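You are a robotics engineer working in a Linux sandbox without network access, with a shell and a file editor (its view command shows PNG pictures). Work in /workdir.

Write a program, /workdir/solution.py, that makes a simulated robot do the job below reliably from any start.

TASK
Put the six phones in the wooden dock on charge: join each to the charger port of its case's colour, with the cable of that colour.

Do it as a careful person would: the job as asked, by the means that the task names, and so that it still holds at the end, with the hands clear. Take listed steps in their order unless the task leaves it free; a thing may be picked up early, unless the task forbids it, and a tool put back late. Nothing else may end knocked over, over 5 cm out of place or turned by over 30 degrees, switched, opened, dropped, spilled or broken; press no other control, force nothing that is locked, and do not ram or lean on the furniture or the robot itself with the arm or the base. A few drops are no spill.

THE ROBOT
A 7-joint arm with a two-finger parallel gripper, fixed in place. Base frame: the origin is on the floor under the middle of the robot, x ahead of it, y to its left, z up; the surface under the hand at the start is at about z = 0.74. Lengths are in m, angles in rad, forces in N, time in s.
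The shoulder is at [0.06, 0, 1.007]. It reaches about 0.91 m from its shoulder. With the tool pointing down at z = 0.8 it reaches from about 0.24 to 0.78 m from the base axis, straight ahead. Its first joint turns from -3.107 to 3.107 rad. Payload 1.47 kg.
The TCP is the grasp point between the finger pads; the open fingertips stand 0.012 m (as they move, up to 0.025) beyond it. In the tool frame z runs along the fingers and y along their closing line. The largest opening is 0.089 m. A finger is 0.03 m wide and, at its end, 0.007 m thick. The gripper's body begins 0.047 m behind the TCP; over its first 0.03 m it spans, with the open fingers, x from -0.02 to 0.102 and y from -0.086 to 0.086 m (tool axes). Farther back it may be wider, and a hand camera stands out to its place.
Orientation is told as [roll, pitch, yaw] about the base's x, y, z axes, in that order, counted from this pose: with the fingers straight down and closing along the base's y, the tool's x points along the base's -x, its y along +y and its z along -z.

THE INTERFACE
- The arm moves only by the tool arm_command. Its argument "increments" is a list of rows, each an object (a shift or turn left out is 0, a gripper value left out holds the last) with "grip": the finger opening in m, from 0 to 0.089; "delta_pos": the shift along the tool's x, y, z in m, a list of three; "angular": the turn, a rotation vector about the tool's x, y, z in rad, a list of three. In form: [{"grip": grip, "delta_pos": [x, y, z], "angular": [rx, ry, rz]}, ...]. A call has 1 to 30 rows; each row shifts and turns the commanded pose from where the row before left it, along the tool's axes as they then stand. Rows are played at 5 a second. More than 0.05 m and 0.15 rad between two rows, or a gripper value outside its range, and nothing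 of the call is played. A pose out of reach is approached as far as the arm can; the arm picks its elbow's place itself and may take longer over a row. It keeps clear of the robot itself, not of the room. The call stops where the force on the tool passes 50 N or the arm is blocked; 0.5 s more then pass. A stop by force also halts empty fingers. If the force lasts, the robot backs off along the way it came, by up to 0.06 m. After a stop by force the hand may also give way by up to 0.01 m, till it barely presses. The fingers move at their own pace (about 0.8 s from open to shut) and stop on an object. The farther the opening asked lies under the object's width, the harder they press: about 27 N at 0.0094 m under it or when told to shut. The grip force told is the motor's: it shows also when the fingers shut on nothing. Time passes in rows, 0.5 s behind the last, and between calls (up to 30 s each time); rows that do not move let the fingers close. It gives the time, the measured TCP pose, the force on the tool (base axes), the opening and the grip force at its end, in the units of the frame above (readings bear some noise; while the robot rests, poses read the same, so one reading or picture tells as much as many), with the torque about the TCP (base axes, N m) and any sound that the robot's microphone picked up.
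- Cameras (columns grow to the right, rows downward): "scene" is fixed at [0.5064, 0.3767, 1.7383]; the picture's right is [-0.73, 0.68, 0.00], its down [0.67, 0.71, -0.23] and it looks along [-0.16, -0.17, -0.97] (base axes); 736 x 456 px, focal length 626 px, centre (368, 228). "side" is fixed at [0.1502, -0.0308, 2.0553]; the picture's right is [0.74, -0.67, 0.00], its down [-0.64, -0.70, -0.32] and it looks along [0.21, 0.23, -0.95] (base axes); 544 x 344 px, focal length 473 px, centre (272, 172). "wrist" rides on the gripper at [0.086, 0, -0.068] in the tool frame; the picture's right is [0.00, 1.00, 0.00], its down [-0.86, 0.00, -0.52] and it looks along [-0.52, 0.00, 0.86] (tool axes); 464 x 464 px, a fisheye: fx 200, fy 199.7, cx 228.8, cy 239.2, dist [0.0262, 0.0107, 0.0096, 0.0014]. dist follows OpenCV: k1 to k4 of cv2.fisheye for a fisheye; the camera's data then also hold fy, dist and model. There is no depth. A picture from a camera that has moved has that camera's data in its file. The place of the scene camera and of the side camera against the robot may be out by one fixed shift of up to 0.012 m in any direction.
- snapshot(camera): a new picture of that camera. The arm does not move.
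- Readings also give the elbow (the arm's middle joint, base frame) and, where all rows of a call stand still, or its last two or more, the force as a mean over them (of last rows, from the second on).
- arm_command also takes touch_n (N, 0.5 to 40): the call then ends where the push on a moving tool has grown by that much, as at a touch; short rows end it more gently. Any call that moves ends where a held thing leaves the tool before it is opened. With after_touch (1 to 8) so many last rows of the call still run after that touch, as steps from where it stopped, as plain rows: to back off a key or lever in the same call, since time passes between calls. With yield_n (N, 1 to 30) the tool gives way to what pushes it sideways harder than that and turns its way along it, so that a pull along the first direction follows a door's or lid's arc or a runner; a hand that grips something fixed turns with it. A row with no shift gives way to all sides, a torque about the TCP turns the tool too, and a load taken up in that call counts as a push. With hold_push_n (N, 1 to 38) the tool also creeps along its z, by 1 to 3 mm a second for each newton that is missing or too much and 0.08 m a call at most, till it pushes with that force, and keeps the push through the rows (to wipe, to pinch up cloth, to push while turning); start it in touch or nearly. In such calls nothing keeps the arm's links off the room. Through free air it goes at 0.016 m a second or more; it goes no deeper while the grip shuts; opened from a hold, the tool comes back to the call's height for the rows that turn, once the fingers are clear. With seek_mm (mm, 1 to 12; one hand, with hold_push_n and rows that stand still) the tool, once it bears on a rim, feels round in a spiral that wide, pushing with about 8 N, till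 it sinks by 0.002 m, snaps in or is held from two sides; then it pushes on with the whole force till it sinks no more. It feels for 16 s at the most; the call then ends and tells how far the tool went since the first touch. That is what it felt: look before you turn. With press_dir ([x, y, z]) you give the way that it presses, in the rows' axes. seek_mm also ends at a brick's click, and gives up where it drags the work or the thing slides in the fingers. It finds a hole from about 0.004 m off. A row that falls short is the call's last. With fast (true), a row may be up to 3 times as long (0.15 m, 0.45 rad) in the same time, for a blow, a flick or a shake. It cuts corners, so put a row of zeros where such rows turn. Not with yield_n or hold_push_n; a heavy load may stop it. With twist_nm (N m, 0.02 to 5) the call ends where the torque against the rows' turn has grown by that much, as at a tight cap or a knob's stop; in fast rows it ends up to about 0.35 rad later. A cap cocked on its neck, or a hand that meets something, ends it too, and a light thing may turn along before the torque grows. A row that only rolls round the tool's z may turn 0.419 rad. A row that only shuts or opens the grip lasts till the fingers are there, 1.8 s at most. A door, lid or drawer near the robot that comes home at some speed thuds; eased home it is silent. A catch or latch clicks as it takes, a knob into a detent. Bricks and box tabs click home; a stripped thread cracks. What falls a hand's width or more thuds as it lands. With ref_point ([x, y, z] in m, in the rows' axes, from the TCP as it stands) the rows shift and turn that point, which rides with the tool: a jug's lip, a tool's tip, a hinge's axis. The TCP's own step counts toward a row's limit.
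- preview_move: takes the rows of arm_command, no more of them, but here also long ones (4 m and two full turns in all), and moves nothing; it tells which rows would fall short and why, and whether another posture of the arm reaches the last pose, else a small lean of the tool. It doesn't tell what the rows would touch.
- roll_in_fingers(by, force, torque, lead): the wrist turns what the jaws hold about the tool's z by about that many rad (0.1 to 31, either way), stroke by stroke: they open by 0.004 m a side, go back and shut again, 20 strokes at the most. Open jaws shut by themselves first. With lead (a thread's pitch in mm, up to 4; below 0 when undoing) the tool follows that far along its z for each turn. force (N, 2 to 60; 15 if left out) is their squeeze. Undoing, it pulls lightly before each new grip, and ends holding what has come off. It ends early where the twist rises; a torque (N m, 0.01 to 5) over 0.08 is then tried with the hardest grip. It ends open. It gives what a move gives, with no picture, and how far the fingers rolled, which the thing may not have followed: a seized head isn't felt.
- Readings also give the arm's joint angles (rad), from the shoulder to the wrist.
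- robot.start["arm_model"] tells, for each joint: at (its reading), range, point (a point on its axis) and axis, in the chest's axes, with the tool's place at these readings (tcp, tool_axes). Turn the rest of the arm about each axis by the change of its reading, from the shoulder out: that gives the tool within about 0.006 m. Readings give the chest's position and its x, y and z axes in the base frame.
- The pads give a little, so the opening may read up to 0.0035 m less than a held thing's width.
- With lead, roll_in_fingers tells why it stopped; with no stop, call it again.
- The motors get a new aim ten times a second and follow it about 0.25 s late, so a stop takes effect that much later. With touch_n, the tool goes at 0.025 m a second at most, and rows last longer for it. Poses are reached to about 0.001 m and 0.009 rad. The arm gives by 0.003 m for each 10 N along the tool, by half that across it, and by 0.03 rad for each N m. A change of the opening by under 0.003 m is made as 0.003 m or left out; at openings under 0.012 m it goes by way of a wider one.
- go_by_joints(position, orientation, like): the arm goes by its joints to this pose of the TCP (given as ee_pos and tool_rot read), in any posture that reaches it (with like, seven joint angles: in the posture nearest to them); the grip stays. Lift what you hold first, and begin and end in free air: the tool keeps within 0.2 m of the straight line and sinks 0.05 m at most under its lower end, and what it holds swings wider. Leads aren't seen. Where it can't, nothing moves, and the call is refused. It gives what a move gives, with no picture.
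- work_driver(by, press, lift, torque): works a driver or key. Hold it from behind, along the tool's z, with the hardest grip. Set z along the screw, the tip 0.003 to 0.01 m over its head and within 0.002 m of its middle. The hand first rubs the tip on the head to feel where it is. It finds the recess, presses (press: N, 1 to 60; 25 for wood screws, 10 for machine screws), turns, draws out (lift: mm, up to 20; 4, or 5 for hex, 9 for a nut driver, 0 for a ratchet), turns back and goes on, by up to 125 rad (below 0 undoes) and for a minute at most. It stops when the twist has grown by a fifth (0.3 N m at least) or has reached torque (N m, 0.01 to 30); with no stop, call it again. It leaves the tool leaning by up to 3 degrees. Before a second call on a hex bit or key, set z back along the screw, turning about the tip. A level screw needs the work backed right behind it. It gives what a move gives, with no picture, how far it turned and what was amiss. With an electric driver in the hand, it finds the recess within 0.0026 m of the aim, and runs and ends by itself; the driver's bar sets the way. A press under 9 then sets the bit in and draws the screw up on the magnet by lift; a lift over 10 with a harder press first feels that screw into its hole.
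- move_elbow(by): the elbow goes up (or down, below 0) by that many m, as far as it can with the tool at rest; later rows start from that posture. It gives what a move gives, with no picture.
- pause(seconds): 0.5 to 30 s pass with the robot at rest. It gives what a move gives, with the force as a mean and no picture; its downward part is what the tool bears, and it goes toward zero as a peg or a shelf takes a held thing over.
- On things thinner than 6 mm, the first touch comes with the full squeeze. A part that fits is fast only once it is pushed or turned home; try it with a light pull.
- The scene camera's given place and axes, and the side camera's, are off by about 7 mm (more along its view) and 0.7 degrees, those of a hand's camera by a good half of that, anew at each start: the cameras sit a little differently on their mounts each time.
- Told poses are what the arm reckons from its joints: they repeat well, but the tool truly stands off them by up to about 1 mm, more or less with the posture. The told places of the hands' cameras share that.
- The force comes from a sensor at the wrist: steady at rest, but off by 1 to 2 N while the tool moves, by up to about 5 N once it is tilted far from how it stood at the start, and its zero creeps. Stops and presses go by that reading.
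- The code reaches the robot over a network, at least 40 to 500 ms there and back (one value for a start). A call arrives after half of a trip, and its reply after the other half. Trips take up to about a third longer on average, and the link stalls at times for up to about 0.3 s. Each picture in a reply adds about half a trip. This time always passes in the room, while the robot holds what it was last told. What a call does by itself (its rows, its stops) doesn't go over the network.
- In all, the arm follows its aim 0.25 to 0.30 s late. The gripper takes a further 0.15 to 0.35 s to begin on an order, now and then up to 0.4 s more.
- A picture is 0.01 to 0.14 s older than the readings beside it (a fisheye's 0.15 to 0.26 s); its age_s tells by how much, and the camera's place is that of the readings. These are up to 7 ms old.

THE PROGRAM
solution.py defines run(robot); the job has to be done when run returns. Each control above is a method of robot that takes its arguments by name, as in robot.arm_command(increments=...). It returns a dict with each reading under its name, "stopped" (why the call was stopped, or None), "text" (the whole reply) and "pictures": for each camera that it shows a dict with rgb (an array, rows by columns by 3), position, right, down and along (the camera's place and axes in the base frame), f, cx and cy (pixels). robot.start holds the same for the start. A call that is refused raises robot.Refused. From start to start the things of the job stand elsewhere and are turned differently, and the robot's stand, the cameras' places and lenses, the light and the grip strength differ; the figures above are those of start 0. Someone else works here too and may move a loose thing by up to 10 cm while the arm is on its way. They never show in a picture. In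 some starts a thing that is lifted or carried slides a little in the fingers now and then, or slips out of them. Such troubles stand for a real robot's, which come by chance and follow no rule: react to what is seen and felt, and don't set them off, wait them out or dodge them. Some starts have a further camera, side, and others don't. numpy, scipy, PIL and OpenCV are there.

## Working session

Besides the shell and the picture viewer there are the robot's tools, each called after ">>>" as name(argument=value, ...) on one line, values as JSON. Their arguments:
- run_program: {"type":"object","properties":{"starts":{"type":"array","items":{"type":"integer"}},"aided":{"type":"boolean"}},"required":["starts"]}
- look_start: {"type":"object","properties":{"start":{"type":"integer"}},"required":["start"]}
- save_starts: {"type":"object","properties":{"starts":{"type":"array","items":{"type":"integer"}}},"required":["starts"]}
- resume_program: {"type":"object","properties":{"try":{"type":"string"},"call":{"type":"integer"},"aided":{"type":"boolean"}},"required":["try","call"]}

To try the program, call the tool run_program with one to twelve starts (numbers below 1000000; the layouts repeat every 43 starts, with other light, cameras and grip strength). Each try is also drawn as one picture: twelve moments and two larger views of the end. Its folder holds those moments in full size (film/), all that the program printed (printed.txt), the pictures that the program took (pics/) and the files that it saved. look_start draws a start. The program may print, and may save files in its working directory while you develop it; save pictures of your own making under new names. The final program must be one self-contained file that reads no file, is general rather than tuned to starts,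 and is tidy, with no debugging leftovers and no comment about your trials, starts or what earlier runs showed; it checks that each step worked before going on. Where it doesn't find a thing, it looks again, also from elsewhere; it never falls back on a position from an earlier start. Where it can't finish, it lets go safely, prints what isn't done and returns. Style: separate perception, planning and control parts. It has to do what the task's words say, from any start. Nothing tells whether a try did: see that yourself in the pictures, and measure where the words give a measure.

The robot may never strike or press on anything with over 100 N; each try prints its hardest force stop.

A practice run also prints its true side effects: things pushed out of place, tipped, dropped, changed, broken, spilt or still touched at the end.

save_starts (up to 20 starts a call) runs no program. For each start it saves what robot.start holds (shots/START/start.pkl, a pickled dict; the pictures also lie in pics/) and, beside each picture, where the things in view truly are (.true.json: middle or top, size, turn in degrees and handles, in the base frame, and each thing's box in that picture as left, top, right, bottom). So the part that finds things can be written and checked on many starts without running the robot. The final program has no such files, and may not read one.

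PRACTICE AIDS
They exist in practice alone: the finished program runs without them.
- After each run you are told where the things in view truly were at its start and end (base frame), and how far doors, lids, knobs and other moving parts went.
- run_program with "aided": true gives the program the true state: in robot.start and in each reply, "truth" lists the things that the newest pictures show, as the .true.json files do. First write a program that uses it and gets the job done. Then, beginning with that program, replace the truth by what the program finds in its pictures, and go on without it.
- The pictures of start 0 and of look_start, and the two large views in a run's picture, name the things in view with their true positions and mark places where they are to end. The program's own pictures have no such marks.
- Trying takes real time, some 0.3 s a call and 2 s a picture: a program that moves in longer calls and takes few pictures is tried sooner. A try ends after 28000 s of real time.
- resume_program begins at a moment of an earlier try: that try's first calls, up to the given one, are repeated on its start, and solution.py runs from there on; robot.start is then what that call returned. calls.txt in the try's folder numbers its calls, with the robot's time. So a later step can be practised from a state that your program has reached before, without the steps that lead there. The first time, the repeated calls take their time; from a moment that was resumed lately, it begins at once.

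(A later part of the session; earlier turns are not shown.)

```bash
cd /workdir; python3 -c "
import json,glob,collections,pickle,cv2,numpy as np
c=collections.Counter(); ex={}
for f in glob.glob('shots/*/pics/*.true.json'):
    d=json.load(open(f))
    for t in d['things']:
        c[t['name']]+=1; ex[t['name']]=(f,t)
for k in c: print(c[k],ex[k])
s=pickle.load(open('shots/9/start.pkl','rb'))
im=s['pictures']['scene']['rgb'][:,:,::-1]
a=cv2.resize(im[190:420,110:510],None,fx=3.6,fy=3.6,interpolation=cv2.INTER_CUBIC)
s=pickle.load(open('shots/11/start.pkl','rb'))
im=s['pictures']['scene']['rgb'][:,:,::-1]
b=cv2.resize(im[200:430,336:736],None,fx=3.6,fy=3.6,interpolation=cv2.INTER_CUBIC)
cv2.imwrite('tmp/z.png',np.vstack([a,b]))
"
```

```text
138 ('shots/34/pics/000_scene.true.json', {'name': 'green usb cable', 'centre': [0.238, 0.382, 0.742], 'corners': [[0.216, 0.343, 0.742], [0.3, 0.404, 0.744], [0.27, 0.436, 0.744], [0.191, 0.366, 0.742]], 'top_z': 0.744, 'box': [318, 382, 406, 438]})
138 ('shots/34/pics/000_scene.true.json', {'name': 'green wide plug', 'centre': [0.286, 0.45, 0.744], 'size': [0.016, 0.009, 0.044], 'yaw': -51.0, 'tilt': 90, 'foot_top_z': [0.74, 0.749], 'box': [285, 399, 319, 418]})
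138 ('shots/34/pics/000_scene.true.json', {'name': 'green narrow plug', 'centre': [0.314, 0.416, 0.744], 'size': [0.012, 0.008, 0.038], 'yaw': -51.0, 'tilt': 90, 'foot_top_z': [0.74, 0.748], 'box': [300, 372, 328, 387]})
138 ('shots/34/pics/000_scene.true.json', {'name': 'black usb cable', 'centre': [0.364, 0.41, 0.742], 'corners': [[0.328, 0.376, 0.742], [0.361, 0.366, 0.742], [0.41, 0.457, 0.744], [0.369, 0.473, 0.744]], 'top_z': 0.744, 'box': [256, 334, 338, 371]})
138 ('shots/34/pics/000_scene.true.json', {'name': 'black wide plug', 'centre': [0.378, 0.492, 0.744], 'size': [0.016, 0.009, 0.044], 'yaw': -25.0, 'tilt': 90, 'foot_top_z': [0.74, 0.749], 'box': [225, 364, 258, 379]})
138 ('shots/34/pics/000_scene.true.json', {'name': 'black narrow plug', 'centre': [0.418, 0.474, 0.744], 'size': [0.012, 0.008, 0.038], 'yaw': -25.0, 'tilt': 90, 'foot_top_z': [0.74, 0.748], 'box': [228, 339, 256, 350]})
138 ('shots/34/pics/000_scene.true.json', {'name': 'red usb cable', 'centre': [0.434, 0.314, 0.742], 'corners': [[0.4, 0.282, 0.742], [0.432, 0.265, 0.742], [0.481, 0.361, 0.744], [0.44, 0.378, 0.744]], 'top_z': 0.744, 'box': [293, 273, 369, 305]})
138 ('shots/34/pics/000_scene.true.json', {'name': 'red wide plug', 'centre': [0.449, 0.396, 0.744], 'size': [0.016, 0.009, 0.044], 'yaw': -26.0, 'tilt': 90, 'foot_top_z': [0.74, 0.749], 'box': [266, 299, 296, 312]})
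138 ('shots/34/pics/000_scene.true.json', {'name': 'red narrow plug', 'centre': [0.489, 0.377, 0.744], 'size': [0.012, 0.008, 0.038], 'yaw': -26.0, 'tilt': 90, 'foot_top_z': [0.74, 0.748], 'box': [268, 278, 293, 288]})
138 ('shots/34/pics/000_scene.true.json', {'name': 'white usb cable', 'centre': [0.454, 0.2, 0.742], 'corners': [[0.419, 0.167, 0.742], [0.451, 0.155, 0.742], [0.499, 0.247, 0.744], [0.462, 0.264, 0.744]], 'top_z': 0.744, 'box': [350, 238, 421, 264]})
138 ('shots/34/pics/000_scene.true.json', {'name': 'white wide plug', 'centre': [0.471, 0.283, 0.744], 'size': [0.016, 0.009, 0.044], 'yaw': -25.0, 'tilt': 90, 'foot_top_z': [0.74, 0.749], 'box': [325, 259, 354, 271]})
138 ('shots/34/pics/000_scene.true.json', {'name': 'white narrow plug', 'centre': [0.507, 0.264, 0.744], 'size': [0.012, 0.008, 0.038], 'yaw': -25.0, 'tilt': 90, 'foot_top_z': [0.74, 0.748], 'box': [326, 241, 350, 251]})
138 ('shots/34/pics/000_scene.true.json', {'name': 'yellow usb cable', 'centre': [0.485, 0.159, 0.744], 'corners': [[0.453, 0.122, 0.743], [0.55, 0.171, 0.744], [0.527, 0.208, 0.745], [0.437, 0.151, 0.745]], 'top_z': 0.746, 'box': [361, 209, 430, 246]})
138 ('shots/34/pics/000_scene.true.json', {'name': 'yellow wide plug', 'centre': [0.545, 0.219, 0.745], 'size': [0.016, 0.009, 0.044], 'yaw': -59.0, 'tilt': 89, 'foot_top_z': [0.74, 0.749], 'box': [336, 215, 361, 228]})
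138 ('shots/34/pics/000_scene.true.json', {'name': 'yellow narrow plug', 'centre': [0.566, 0.18, 0.744], 'size': [0.012, 0.008, 0.038], 'yaw': -60.0, 'tilt': 90, 'foot_top_z': [0.74, 0.748], 'box': [351, 200, 373, 211]})
138 ('shots/34/pics/000_scene.true.json', {'name': 'blue usb cable', 'centre': [0.596, 0.197, 0.742], 'corners': [[0.589, 0.147, 0.742], [0.609, 0.144, 0.742], [0.607, 0.266, 0.744], [0.596, 0.262, 0.744]], 'top_z': 0.744, 'box': [307, 184, 373, 215]})
```

View /workdir/tmp/z.png

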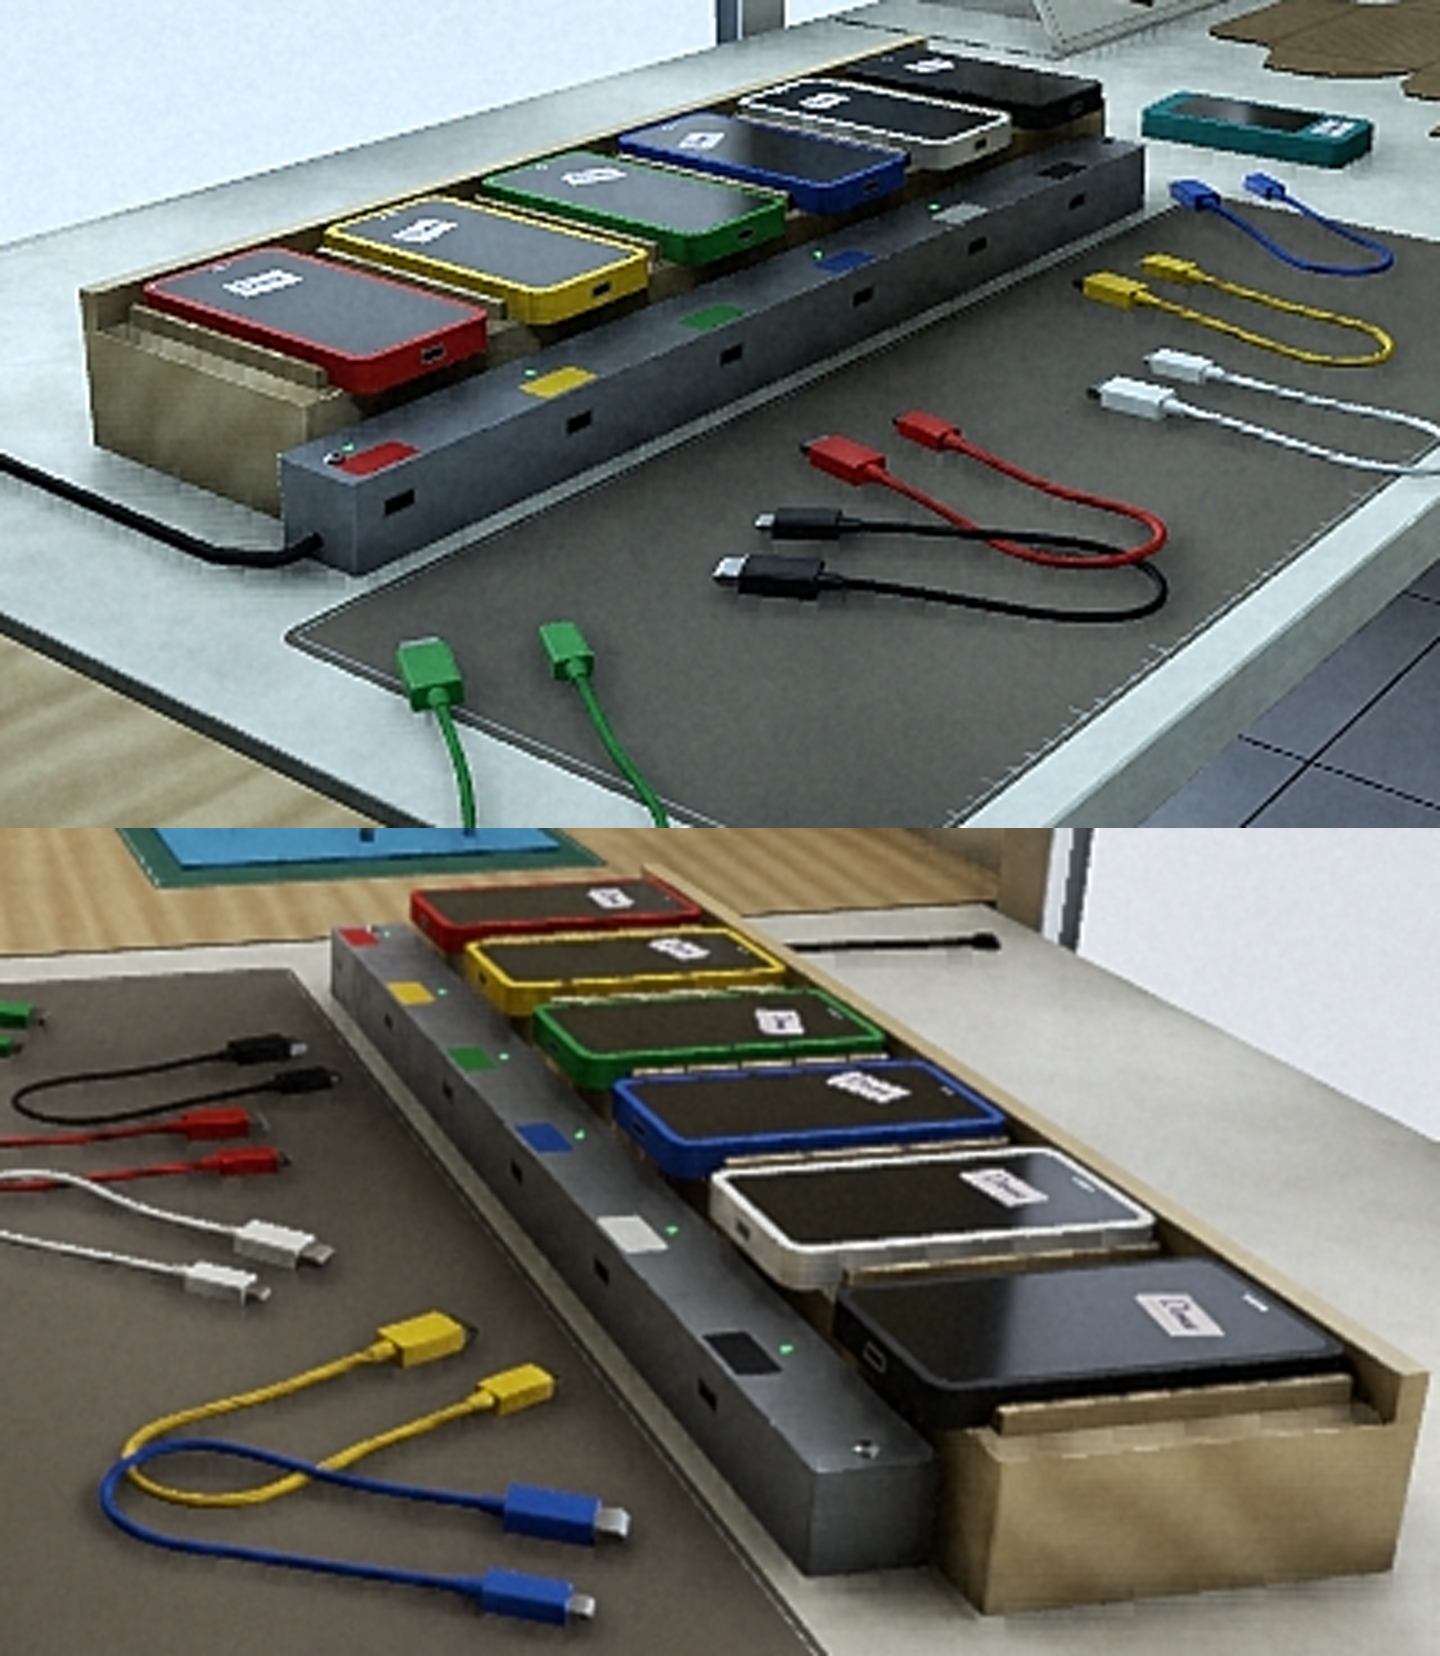

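```bash
cd /workdir; cat > tmp/ortho.py <<'E'
import pickle,cv2,numpy as np,json
def proj(p,P):
    d=P-np.array(p['position']); x=d@np.array(p['right']); y=d@np.array(p['down']); z=d@np.array(p['along'])
    if p.get('model')=='fisheye':
        r=np.hypot(x,y); th=np.arctan2(r,z); k=p['dist']; t2=th*th
        td=th*(1+t2*(k[0]+t2*(k[1]+t2*(k[2]+t2*k[3])))); s=td/np.maximum(r,1e-9)
        return np.stack([p['cx']+p['f']*x*s,p['cy']+p['fy']*y*s],-1)
    return np.stack([p['cx']+p['f']*x/z,p['cy']+p['f']*y/z],-1)
def ortho(p,x0,x1,y0,y1,res,z):
    xs=np.arange(x1,x0,-res); ys=np.arange(y1,y0,-res)
    X,Y=np.meshgrid(xs,ys,indexing='ij'); P=np.stack([X,Y,np.full_like(X,z)],-1)
    uv=proj(p,P).astype(np.float32)
    return cv2.remap(p['rgb'],uv[...,0],uv[...,1],cv2.INTER_CUBIC)
if __name__=='__main__':
    ims=[]
    for i in range(46):
        s=pickle.load(open(f'shots/{i}/start.pkl','rb'))
        p=s['pictures'].get('side',s['pictures']['scene'])
        im=ortho(p,0.0,0.9,-0.7,0.8,0.003,0.745)[:,:,::-1].copy()
        cv2.putText(im,str(i),(5,20),0,0.7,(0,0,255),2)
        ims.append(im)
    ims+= [ims[0]*0]*2
    for k in range(4):
        a=ims[k*12:k*12+12]
        cv2.imwrite(f'tmp/m{k}.png',np.vstack([np.hstack(a[j*3:j*3+3]) for j in range(4)]))
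E
python3 tmp/ortho.py
```

```text
(no output)
```

View /workdir/tmp/m0.png

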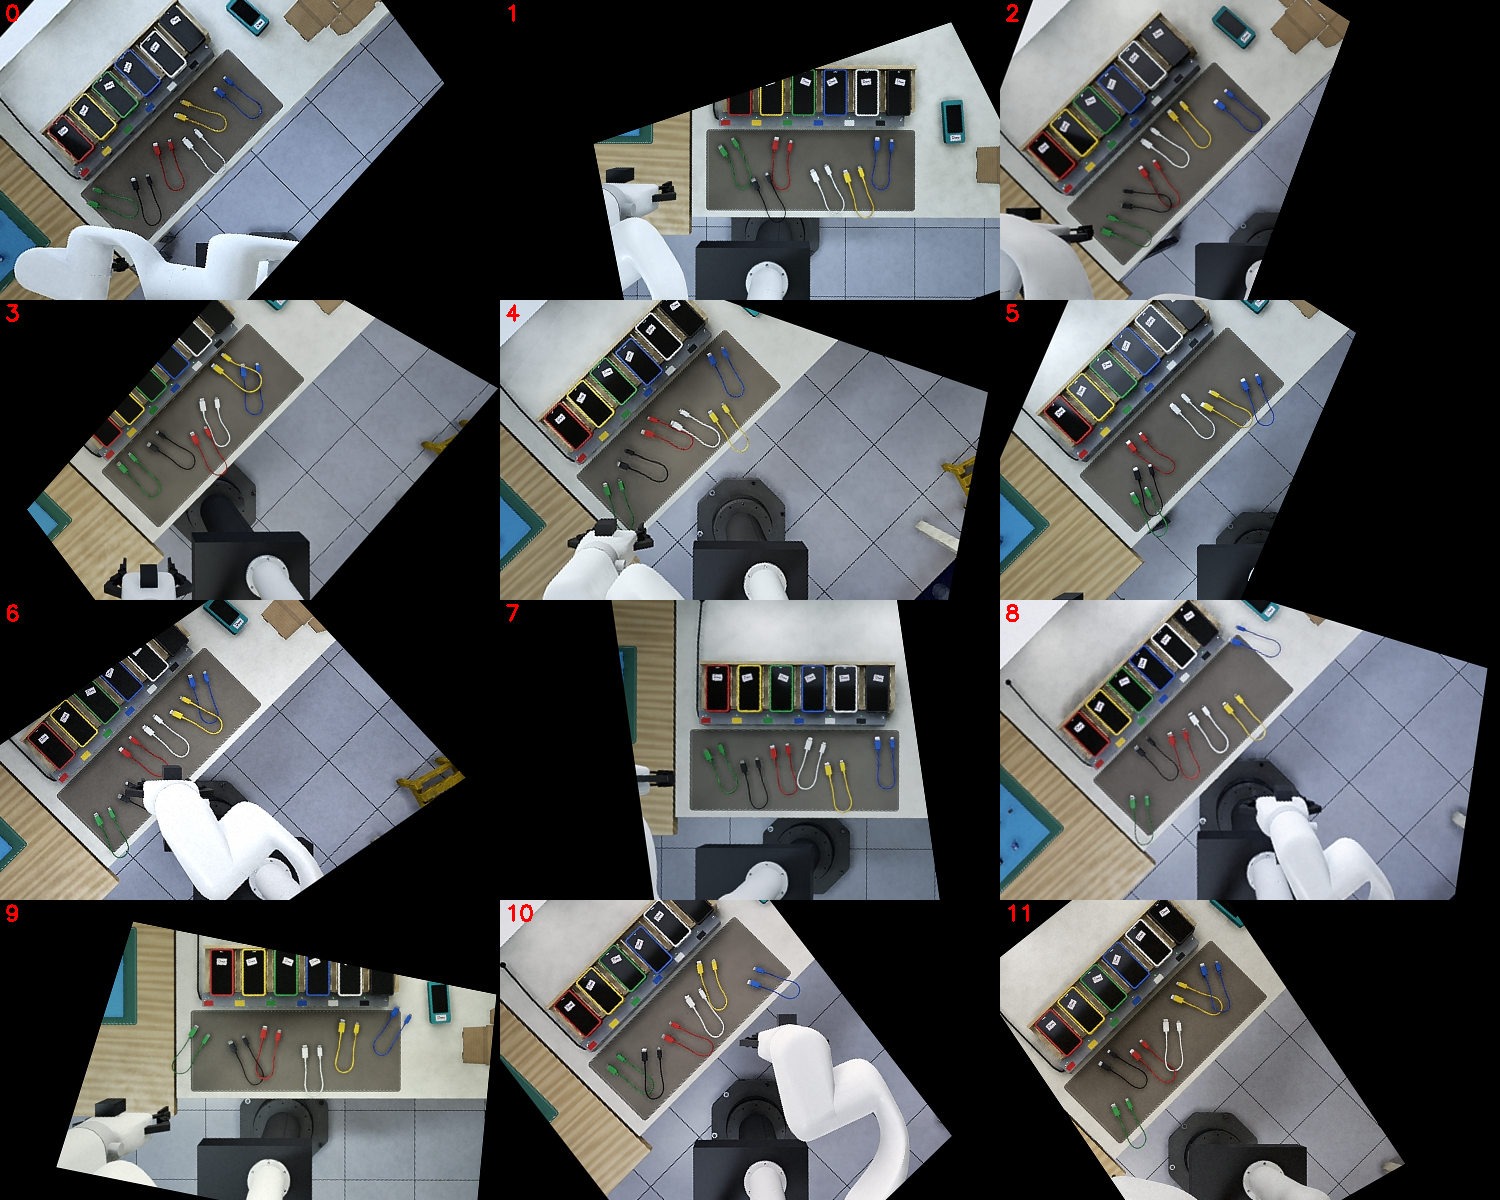

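View /workdir/tmp/m1.png

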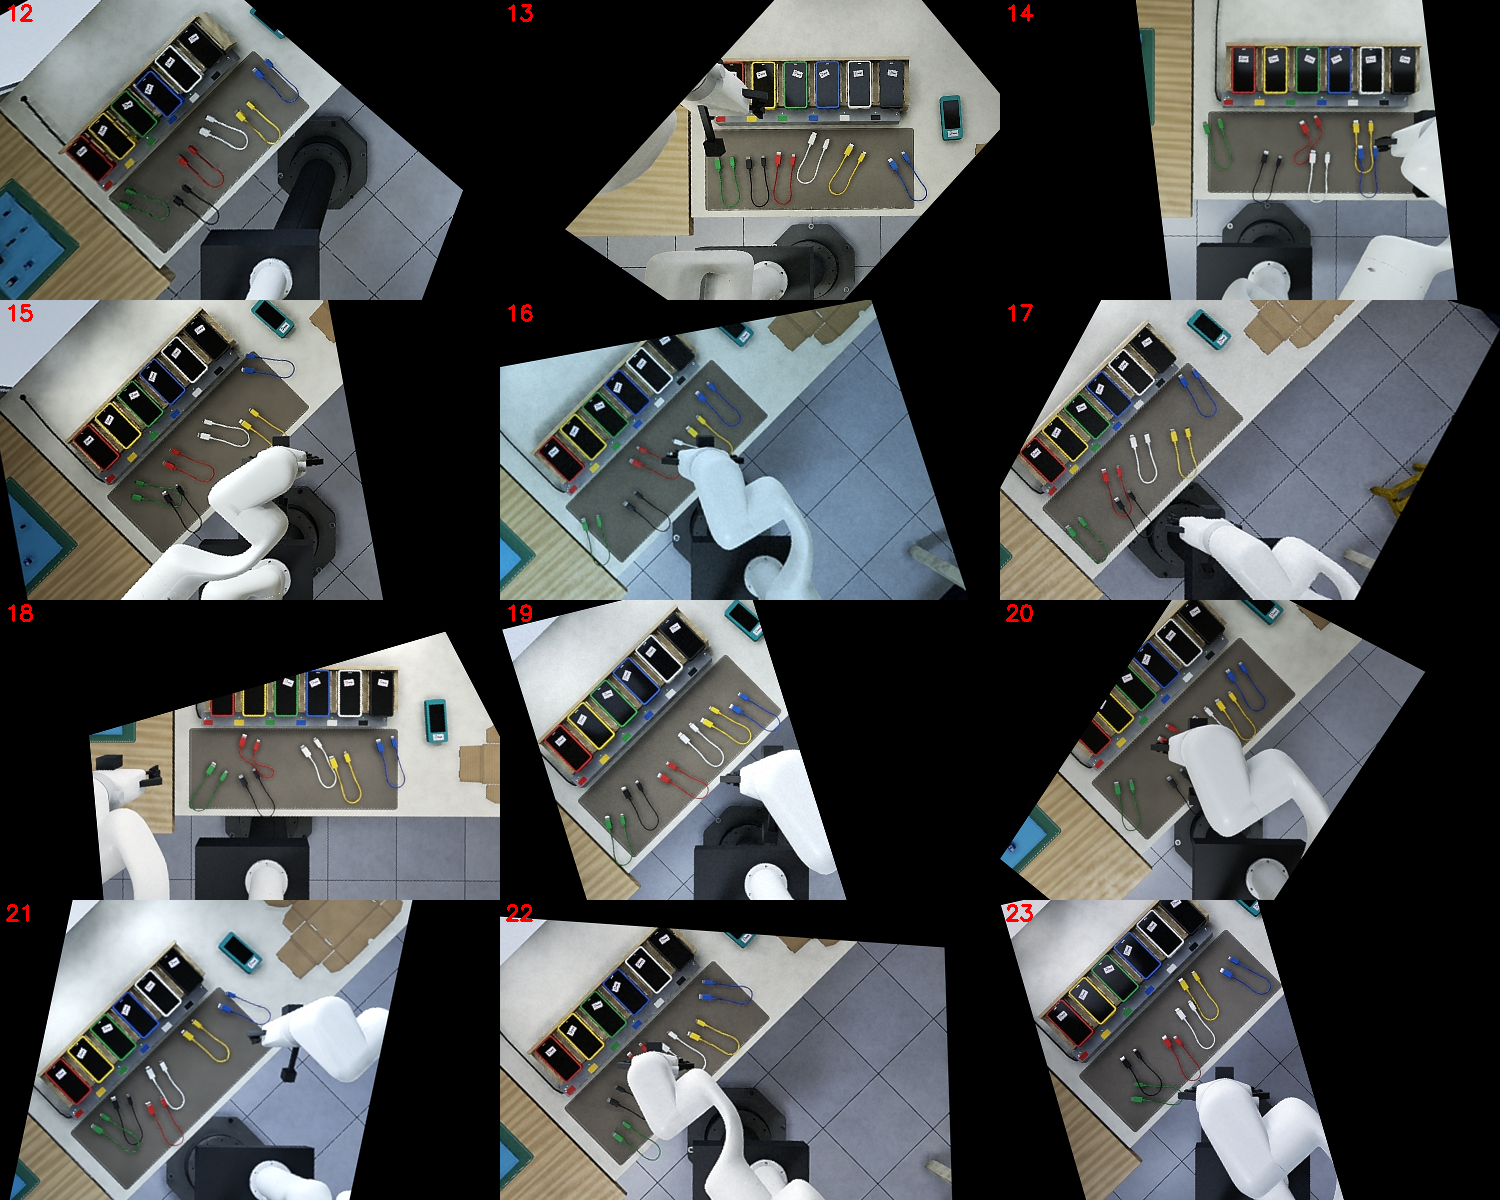

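View /workdir/tmp/m2.png

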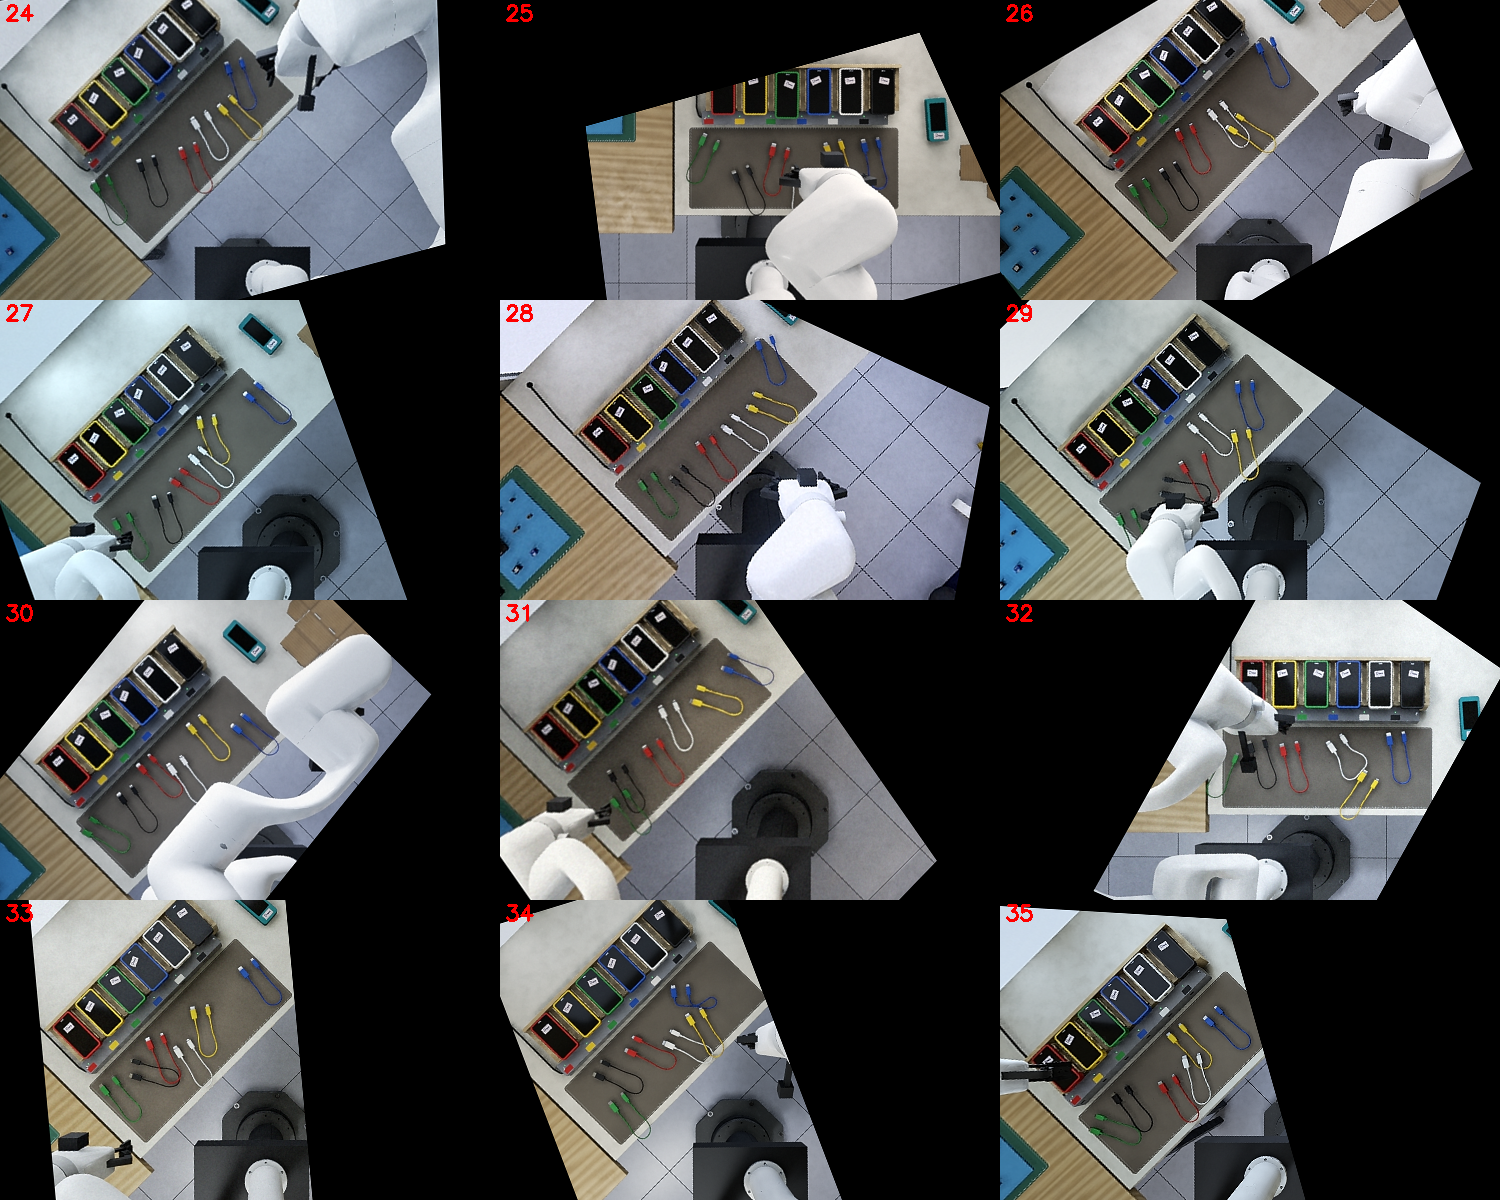

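View /workdir/tmp/m3.png

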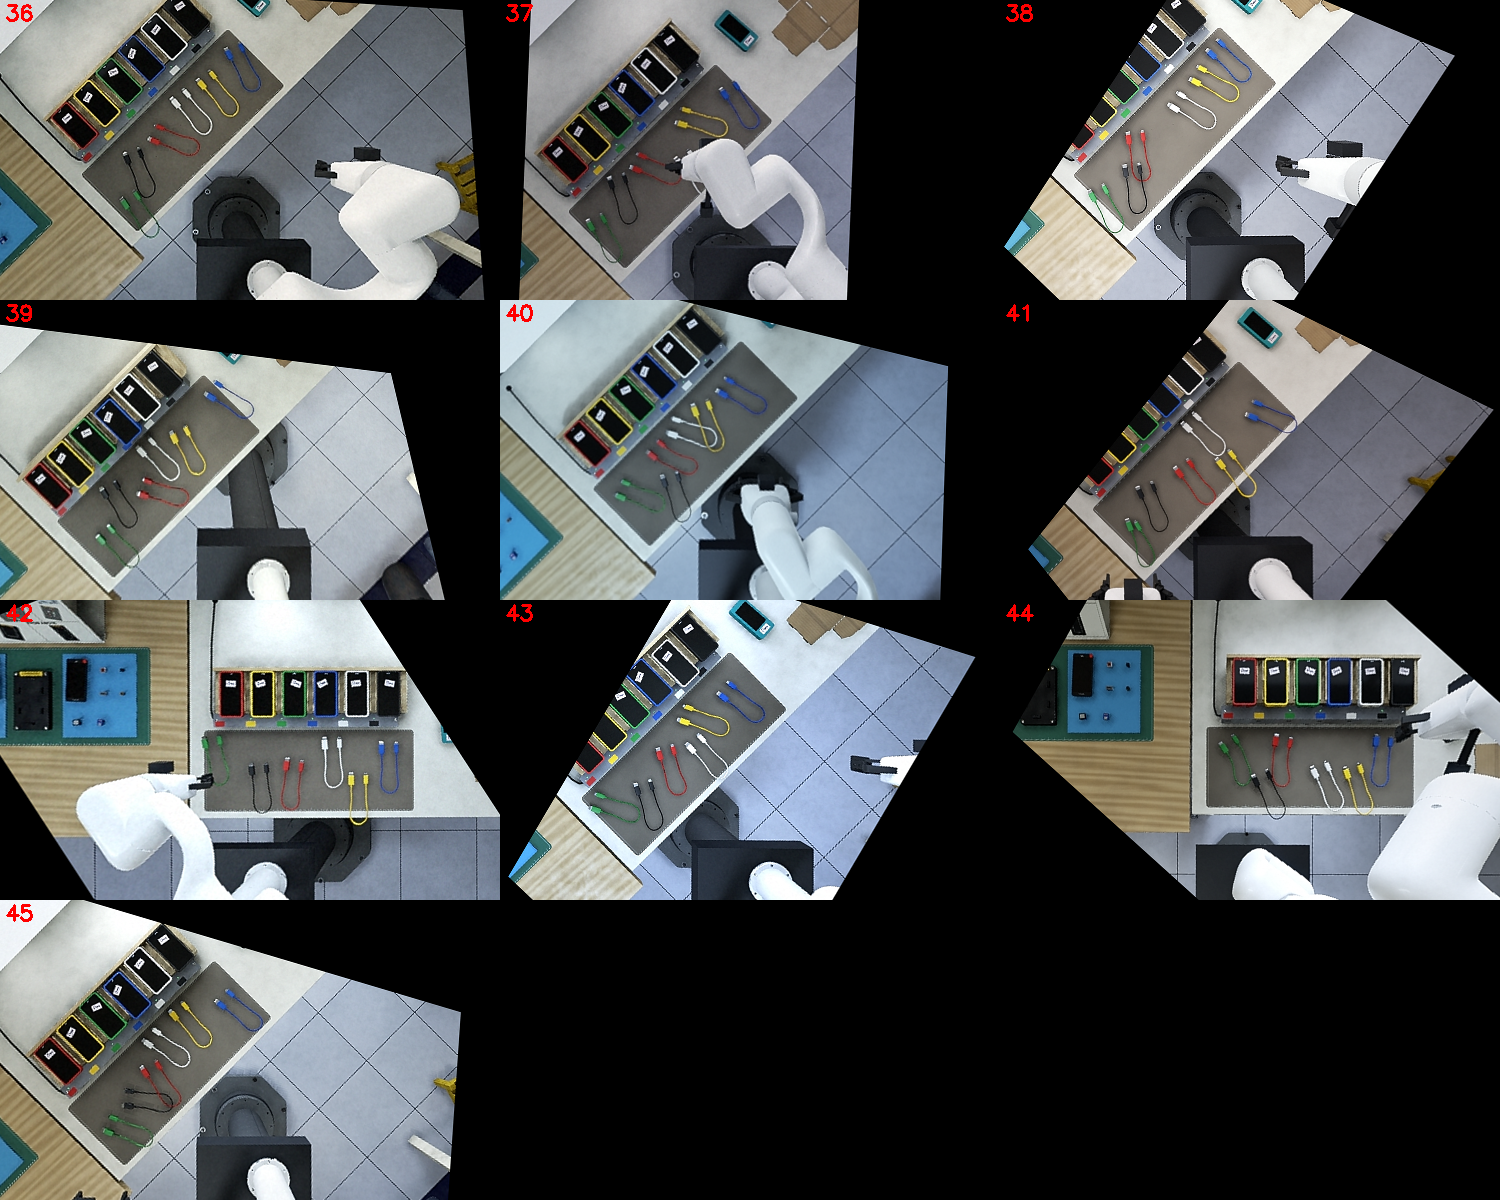

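```bash
cd /workdir; cat > solution.py <<'E'
import numpy as np, pickle, time
from scipy.spatial.transform import Rotation as Rot
R0=np.diag([-1.,1,-1])
def rotm(rpy): return Rot.from_euler('xyz',rpy).as_matrix()@R0
class A:
    def __init__(s,robot):
        s.r=robot; s.last=robot.start; s.log=[]
    def pose(s): return np.array(s.last['ee_pos']),rotm(s.last['tool_rot'])
    def move(s,p,R,grip=None,step=0.04,**kw):
        p0,Ra=s.pose(); p=np.array(p,float)
        rv=Rot.from_matrix(Ra.T@R).as_rotvec()
        n=int(max(1,np.ceil(np.linalg.norm(p-p0)/step),np.ceil(np.linalg.norm(rv)/0.13)))
        rows=[];Rc=Ra
        for i in range(n):
            row={'delta_pos':(Rc.T@(p-p0)/n).tolist(),'angular':(rv/n).tolist()}
            if grip is not None: row['grip']=grip
            rows.append(row); Rc=Rc@Rot.from_rotvec(rv/n).as_matrix()
        t=time.time()
        s.last=s.r.arm_command(increments=rows,**kw)
        print('move',np.round(p,4),n,'->',s.last['text'].replace('\n',' | '),list(s.last.get('pictures',{}).keys()),round(time.time()-t,2))
    def snap(s,cam='wrist'):
        t=time.time()
        r=s.r.snapshot(camera=cam)
        print('snap',list(r.keys()),r['text'].replace('\n',' | '),[x['name'] for x in r.get('truth',[])] if isinstance(r.get('truth'),list) else r.get('truth'),round(time.time()-t,2))
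        s.log.append((dict((k,v) for k,v in s.last.items() if k!='pictures'),r))
def run(robot):
    a=A(robot)
    print(robot.start.keys())
    for p,rpy,g in [([0.45,0,1.0],[0,0,0],0.089),([0.5,0.15,0.88],[0,0,0],0.089),([0.5,0.15,0.83],[0,0,0],0.03),([0.47,0.2,0.79],[0,0,0],0.016),([0.47,0.0,0.80],[0,-0.5,0],0.012),([0.5,-0.3,0.83],[0,-0.3,0],0.0),([0.62,-0.1,0.90],[0,0.5,0],0.089),([0.47,-0.1,0.85],[0,0.3,0],0.089),([0.38,-0.16,0.80],[0,0,0],0.089)]:
        a.move(p,rotm(rpy),g); a.snap()
    a.snap('scene')
    pickle.dump(a.log,open('log.pkl','wb'))
E
```

```text
(no output)
```

>>> run_program(starts=[1], aided=true)

```text
start 1: the program ran to its end; ended at 18 s after 19 calls; force stops 0; side effects: none; picture: runs/005_start1/film.png
truly, at the start (base frame, m): green usb cable middle [0.394, 0.079, 0.742]; green wide plug middle [0.453, 0.132, 0.744], turned -56.0 degrees; green narrow plug middle [0.478, 0.095, 0.744], turned -56.0 degrees; black usb cable middle [0.29, -0.02, 0.742]; black wide plug middle [0.353, 0.034, 0.744], turned -65.0 degrees; black narrow plug middle [0.372, -0.005, 0.744], turned -65.0 degrees; red usb cable middle [0.391, -0.04, 0.742]; red wide plug middle [0.475, -0.024, 0.744], turned -100.0 degrees; red narrow plug middle [0.468, -0.068, 0.744], turned -100.0 degrees; white usb cable middle [0.315, -0.196, 0.742]; white wide plug middle [0.379, -0.143, 0.744], turned -65.0 degrees; white narrow plug middle [0.398, -0.183, 0.744], turned -65.0 degrees; yellow usb cable middle [0.307, -0.286, 0.742]; yellow wide plug middle [0.377, -0.24, 0.744], turned -72.0 degrees; yellow narrow plug middle [0.391, -0.281, 0.744], turned -72.0 degrees; blue usb cable middle [0.393, -0.344, 0.742]
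truly, at the end (base frame, m): green usb cable middle [0.394, 0.079, 0.742]; green wide plug middle [0.453, 0.132, 0.744], turned -56.0 degrees; green narrow plug middle [0.478, 0.095, 0.744], turned -56.0 degrees; black usb cable middle [0.29, -0.02, 0.742]; black wide plug middle [0.353, 0.034, 0.744], turned -65.0 degrees; black narrow plug middle [0.372, -0.005, 0.744], turned -65.0 degrees; red usb cable middle [0.391, -0.04, 0.742]; red wide plug middle [0.475, -0.024, 0.744], turned -100.0 degrees; red narrow plug middle [0.468, -0.068, 0.744], turned -100.0 degrees; white usb cable middle [0.315, -0.196, 0.742]; white wide plug middle [0.379, -0.143, 0.744], turned -65.0 degrees; white narrow plug middle [0.398, -0.183, 0.744], turned -65.0 degrees; yellow usb cable middle [0.307, -0.286, 0.742]; yellow wide plug middle [0.377, -0.24, 0.744], turned -72.0 degrees; yellow narrow plug middle [0.391, -0.281, 0.744], turned -72.0 degrees; blue usb cable middle [0.393, -0.344, 0.742]
snap ['stopped', 'text', 'taken', 'truth', 'pictures'] taken ['green usb cable', 'green wide plug', 'green narrow plug', 'black usb cable', 'black wide plug', 'black narrow plug', 'red usb cable', 'red wide plug', 'red narrow plug', 'white usb cable', 'white wide plug', 'white narrow plug', 'yellow usb cable', 'yellow wide plug', 'yellow narrow plug', 'blue usb cable'] 0.67
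move [ 0.47 -0.1   0.85] 4 -> t: 15.8 | ee_pos: [0.4687, -0.0994, 0.851] | tool_rot: [0.002, 0.292, 0.002] | contact_force: [-0.4, -0.7, 0.5] | ft_torque: [0.1, -0.06, -0.03] | finger_gap: 0.0888 | gripper_force: 0.0 | joint angles: [0.305, 0.908, -0.899, 1.461, -2.59, -1.365, -0.665] | elbow: [0.312, 0.0358, 1.1619] | joints allow a turn about the tool's z of: [4.014, -2.618] | chest position: [0.0001, 0.0, 1.0071] | chest axes: [[1.0, 0.0, 0.0001], [0.0, 1.0, 0.0], [-0.0001, 0.0, 1.0]] [] 0.86
snap ['stopped', 'text', 'taken', 'truth', 'pictures'] taken ['green usb cable', 'green wide plug', 'green narrow plug', 'black usb cable', 'black wide plug', 'black narrow plug', 'red usb cable', 'red wide plug', 'red narrow plug', 'white usb cable', 'white wide plug', 'white narrow plug', 'yellow usb cable', 'yellow wide plug', 'yellow narrow plug', 'blue usb cable'] 0.63
move [ 0.38 -0.16  0.8 ] 3 -> t: 17.9 | ee_pos: [0.3814, -0.16, 0.7998] | tool_rot: [0.0, 0.01, 0.005] | contact_force: [0.0, -0.4, -0.1] | ft_torque: [0.06, -0.01, 0.0] | finger_gap: 0.0888 | gripper_force: 0.0 | joint angles: [0.239, 0.531, -0.908, 2.105, -2.553, -0.791, -1.044] | elbow: [0.2412, 0.0011, 1.2432] | joints allow a turn about the tool's z of: [4.712, -2.443] | chest position: [0.0001, 0.0, 1.0071] | chest axes: [[1.0, 0.0, 0.0], [0.0, 1.0, 0.0], [0.0, 0.0, 1.0]] [] 0.81
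snap ['stopped', 'text', 'taken', 'truth', 'pictures'] taken ['green usb cable', 'green wide plug', 'green narrow plug', 'black usb cable', 'black wide plug', 'black narrow plug', 'red usb cable', 'red wide plug', 'red narrow plug', 'white usb cable', 'white wide plug', 'white narrow plug', 'yellow usb cable', 'yellow wide plug', 'yellow narrow plug', 'blue usb cable'] 0.82
snap ['stopped', 'text', 'taken', 'truth', 'pictures'] taken ['green usb cable', 'green wide plug', 'green narrow plug', 'black usb cable', 'black wide plug', 'black narrow plug', 'red usb cable', 'red wide plug', 'red narrow plug', 'white usb cable', 'white wide plug', 'white narrow plug', 'yellow usb cable', 'yellow wide plug', 'yellow narrow plug', 'blue usb cable'] 0.59
```

```bash
cd /workdir; ls runs/005_start1 runs/005_start1/*/; cat runs/005_start1/calls.txt | cut -c1-200; grep move runs/005_start1/printed.txt | cut -c1-330; python3 -c "
import pickle,cv2,numpy as np
L=pickle.load(open('runs/005_start1/log.pkl','rb'))
ims=[r['pictures']['wrist']['rgb'][:,:,::-1] for _,r in L[:9]]
cv2.imwrite('tmp/m0.png',np.vstack([np.hstack(ims[j*3:j*3+3]) for j in range(3)]))
for l,r in L[:9]: print({k:v for k,v in r['pictures']['wrist'].items() if k!='rgb'})
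"
```

```text
runs/005_start1:
calls.txt
film
film.png
log.pkl
pics
printed.txt
solution.py

runs/005_start1/film/:
00_0s.png
01_0s.png
02_6s.png
03_6s.png
04_12s.png
05_12s.png
06_18s.png
07_18s.png
08_18s.png
09_18s.png
10_18s.png
11_18s.png

runs/005_start1/pics/:
000_scene.json
000_scene.png
000_side.json
000_side.png
000_wrist.json
000_wrist.png
002_wrist.json
002_wrist.png
004_wrist.json
004_wrist.png
007_wrist.json
007_wrist.png
009_wrist.json
009_wrist.png
011_wrist.json
011_wrist.png
014_wrist.json
014_wrist.png
016_wrist.json
016_wrist.png
018_wrist.json
018_wrist.png
021_wrist.json
021_wrist.png
022_scene.json
022_scene.png
1 2.0 s arm_command
2 2.1 s snapshot
3 3.9 s arm_command
4 4.0 s snapshot
5 5.6 s arm_command
6 5.7 s snapshot
7 7.3 s arm_command
8 7.4 s snapshot
9 9.3 s arm_command
10 9.5 s snapshot
11 12.2 s arm_command
12 12.3 s snapshot
13 14.0 s arm_command
14 14.1 s snapshot
15 15.8 s arm_command
16 15.9 s snapshot
17 17.9 s arm_command
18 18.1 s snapshot
19 18.2 s snapshot
move [0.45 0.   1.  ] 7 -> t: 2.0 | ee_pos: [0.4497, -0.0002, 0.9999] | tool_rot: [0.002, 0.002, 0.0] | contact_force: [0.0, 0.3, 0.0] | ft_torque: [-0.05, -0.01, 0.0] | finger_gap: 0.0888 | gripper_force: 0.1 | joint angles: [0.637, -0.346, -0.565, 2.236, -0.194, 1.21, -2.974] | elbow: [0.0309, -0.0571, 1.2981] | joints allow a
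move [0.5  0.15 0.88] 5 -> t: 3.9 | ee_pos: [0.5001, 0.1502, 0.8801] | tool_rot: [-0.003, 0.002, 0.0] | contact_force: [0.1, 0.4, 0.0] | ft_torque: [-0.05, -0.02, -0.01] | finger_gap: 0.0888 | gripper_force: 0.1 | joint angles: [0.773, 0.108, -0.452, 2.189, 0.059, 0.859, -2.855] | elbow: [0.1319, 0.0377, 1.2929] | joints allow a
move [0.5  0.15 0.83] 2 -> t: 5.6 | ee_pos: [0.5005, 0.1504, 0.83] | tool_rot: [0.002, -0.003, 0.002] | contact_force: [-0.1, 0.2, 0.0] | ft_torque: [-0.03, -0.01, 0.0] | finger_gap: 0.03 | gripper_force: 0.1 | joint angles: [0.747, 0.206, -0.424, 2.241, 0.129, 0.714, -2.908] | elbow: [0.1529, 0.0571, 1.2838] | joints allow a tu
move [0.47 0.2  0.79] 2 -> t: 7.3 | ee_pos: [0.4696, 0.1998, 0.7897] | tool_rot: [0.002, -0.003, 0.002] | contact_force: [0.2, -0.1, -0.1] | ft_torque: [0.02, 0.03, 0.0] | finger_gap: 0.0159 | gripper_force: 0.0 | joint angles: [0.866, 0.276, -0.405, 2.295, 0.19, 0.597, -2.827] | elbow: [0.1581, 0.0821, 1.2762] | joints allow a 
move [0.47 0.   0.8 ] 6 -> t: 9.3 | ee_pos: [0.4695, 0.0004, 0.8009] | tool_rot: [-0.007, -0.496, 0.002] | contact_force: [0.3, 0.2, -0.4] | ft_torque: [-0.05, 0.01, -0.01] | finger_gap: 0.0119 | gripper_force: 0.1 | joint angles: [0.897, 0.122, -1.038, 2.813, -0.59, -0.276, -2.642] | elbow: [0.1342, 0.0197, 1.295] | joints allo
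move [ 0.5  -0.3   0.83] 8 -> t: 12.2 | ee_pos: [0.4997, -0.3, 0.8285] | tool_rot: [0.007, -0.306, 0.0] | contact_force: [0.2, 0.0, 0.0] | ft_torque: [0.0, 0.02, 0.01] | finger_gap: 0.0 | gripper_force: 22.1 | joint angles: [-0.244, 0.771, -0.763, 1.592, -2.189, -0.944, -1.382] | elbow: [0.276, -0.0909, 1.1911] | joints allow a 
move [ 0.62 -0.1   0.9 ] 7 -> t: 14.0 | ee_pos: [0.5626, -0.1956, 0.8664] | tool_rot: [-0.006, 0.122, -0.009] | contact_force: [-0.4, 0.1, -0.1] | ft_torque: [0.0, -0.05, 0.01] | finger_gap: 0.0888 | gripper_force: 0.1 | joint angles: [-0.201, 1.278, -0.899, 0.487, -2.365, -1.648, -0.569] | elbow: [0.3361, -0.098, 1.0601] | out 
move [ 0.47 -0.1   0.85] 4 -> t: 15.8 | ee_pos: [0.4687, -0.0994, 0.851] | tool_rot: [0.002, 0.292, 0.002] | contact_force: [-0.4, -0.7, 0.5] | ft_torque: [0.1, -0.06, -0.03] | finger_gap: 0.0888 | gripper_force: 0.0 | joint angles: [0.305, 0.908, -0.899, 1.461, -2.59, -1.365, -0.665] | elbow: [0.312, 0.0358, 1.1619] | joints al
move [ 0.38 -0.16  0.8 ] 3 -> t: 17.9 | ee_pos: [0.3814, -0.16, 0.7998] | tool_rot: [0.0, 0.01, 0.005] | contact_force: [0.0, -0.4, -0.1] | ft_torque: [0.06, -0.01, 0.0] | finger_gap: 0.0888 | gripper_force: 0.0 | joint angles: [0.239, 0.531, -0.908, 2.105, -2.553, -0.791, -1.044] | elbow: [0.2412, 0.0011, 1.2432] | joints allow
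{'position': array([3.6270e-01, 4.0000e-04, 1.0676e+00]), 'right': array([1.3e-03, 1.0e+00, 5.0e-04]), 'down': array([ 0.8574, -0.0013,  0.5147]), 'along': array([ 5.147e-01, -2.000e-04, -8.574e-01]), 'f': 200.0, 'cx': 228.8, 'cy': 239.2, 'fy': 199.7, 'dist': array([0.0262, 0.0107, 0.0096, 0.0014]), 'model': 'fisheye', 'age_s': 0.252}
{'position': array([0.4128, 0.1513, 0.9472]), 'right': array([ 9.0e-04,  1.0e+00, -2.4e-03]), 'down': array([8.579e-01, 4.000e-04, 5.139e-01]), 'along': array([ 0.5138, -0.0025, -0.8579]), 'f': 200.0, 'cx': 228.8, 'cy': 239.2, 'fy': 199.7, 'dist': array([0.0262, 0.0107, 0.0096, 0.0014]), 'model': 'fisheye', 'age_s': 0.225}
{'position': array([0.4131, 0.1507, 0.8972]), 'right': array([0.    , 1.    , 0.0011]), 'down': array([ 8.551e-01, -7.000e-04,  5.184e-01]), 'along': array([ 0.5184,  0.001 , -0.8551]), 'f': 200.0, 'cx': 228.8, 'cy': 239.2, 'fy': 199.7, 'dist': array([0.0262, 0.0107, 0.0096, 0.0014]), 'model': 'fisheye', 'age_s': 0.221}
{'position': array([0.3826, 0.2005, 0.8569]), 'right': array([-3.0e-04,  1.0e+00,  1.2e-03]), 'down': array([ 8.553e-01, -4.000e-04,  5.182e-01]), 'along': array([ 0.5182,  0.0012, -0.8553]), 'f': 200.0, 'cx': 228.8, 'cy': 239.2, 'fy': 199.7, 'dist': array([0.0262, 0.0107, 0.0096, 0.0014]), 'model': 'fisheye', 'age_s': 0.251}
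{'position': array([0.361 , 0.0011, 0.8192]), 'right': array([ 0.0042,  1.    , -0.006 ]), 'down': array([0.5081, 0.0031, 0.8613]), 'along': array([ 0.8613, -0.0067, -0.5081]), 'f': 200.0, 'cx': 228.8, 'cy': 239.2, 'fy': 199.7, 'dist': array([0.0262, 0.0107, 0.0096, 0.0014]), 'model': 'fisheye', 'age_s': 0.224}
{'position': array([ 0.3962, -0.3002,  0.8668]), 'right': array([0.0012, 1.    , 0.0048]), 'down': array([ 0.661 , -0.0044,  0.7504]), 'along': array([ 0.7504,  0.0022, -0.6609]), 'f': 200.0, 'cx': 228.8, 'cy': 239.2, 'fy': 199.7, 'dist': array([0.0262, 0.0107, 0.0096, 0.0014]), 'model': 'fisheye', 'age_s': 0.228}
{'position': array([ 0.4848, -0.1933,  0.9444]), 'right': array([ 0.0075,  1.    , -0.005 ]), 'down': array([ 0.9129, -0.0048,  0.4082]), 'along': array([ 0.4082, -0.0075, -0.9129]), 'f': 200.0, 'cx': 228.8, 'cy': 239.2, 'fy': 199.7, 'dist': array([0.0262, 0.0107, 0.0096, 0.0014]), 'model': 'fisheye', 'age_s': 0.251}
{'position': array([ 0.4057, -0.0991,  0.94  ]), 'right': array([-0.0048,  1.    ,  0.0048]), 'down': array([0.9699, 0.0036, 0.2433]), 'along': array([ 0.2434,  0.0059, -0.9699]), 'f': 200.0, 'cx': 228.8, 'cy': 239.2, 'fy': 199.7, 'dist': array([0.0262, 0.0107, 0.0096, 0.0014]), 'model': 'fisheye', 'age_s': 0.247}
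{'position': array([ 0.2953, -0.1597,  0.8683]), 'right': array([-3.5e-03,  1.0e+00, -1.0e-04]), 'down': array([0.8619, 0.0031, 0.507 ]), 'along': array([ 0.507 ,  0.0017, -0.8619]), 'f': 200.0, 'cx': 228.8, 'cy': 239.2, 'fy': 199.7, 'dist': array([0.0262, 0.0107, 0.0096, 0.0014]), 'model': 'fisheye', 'age_s': 0.237}
```

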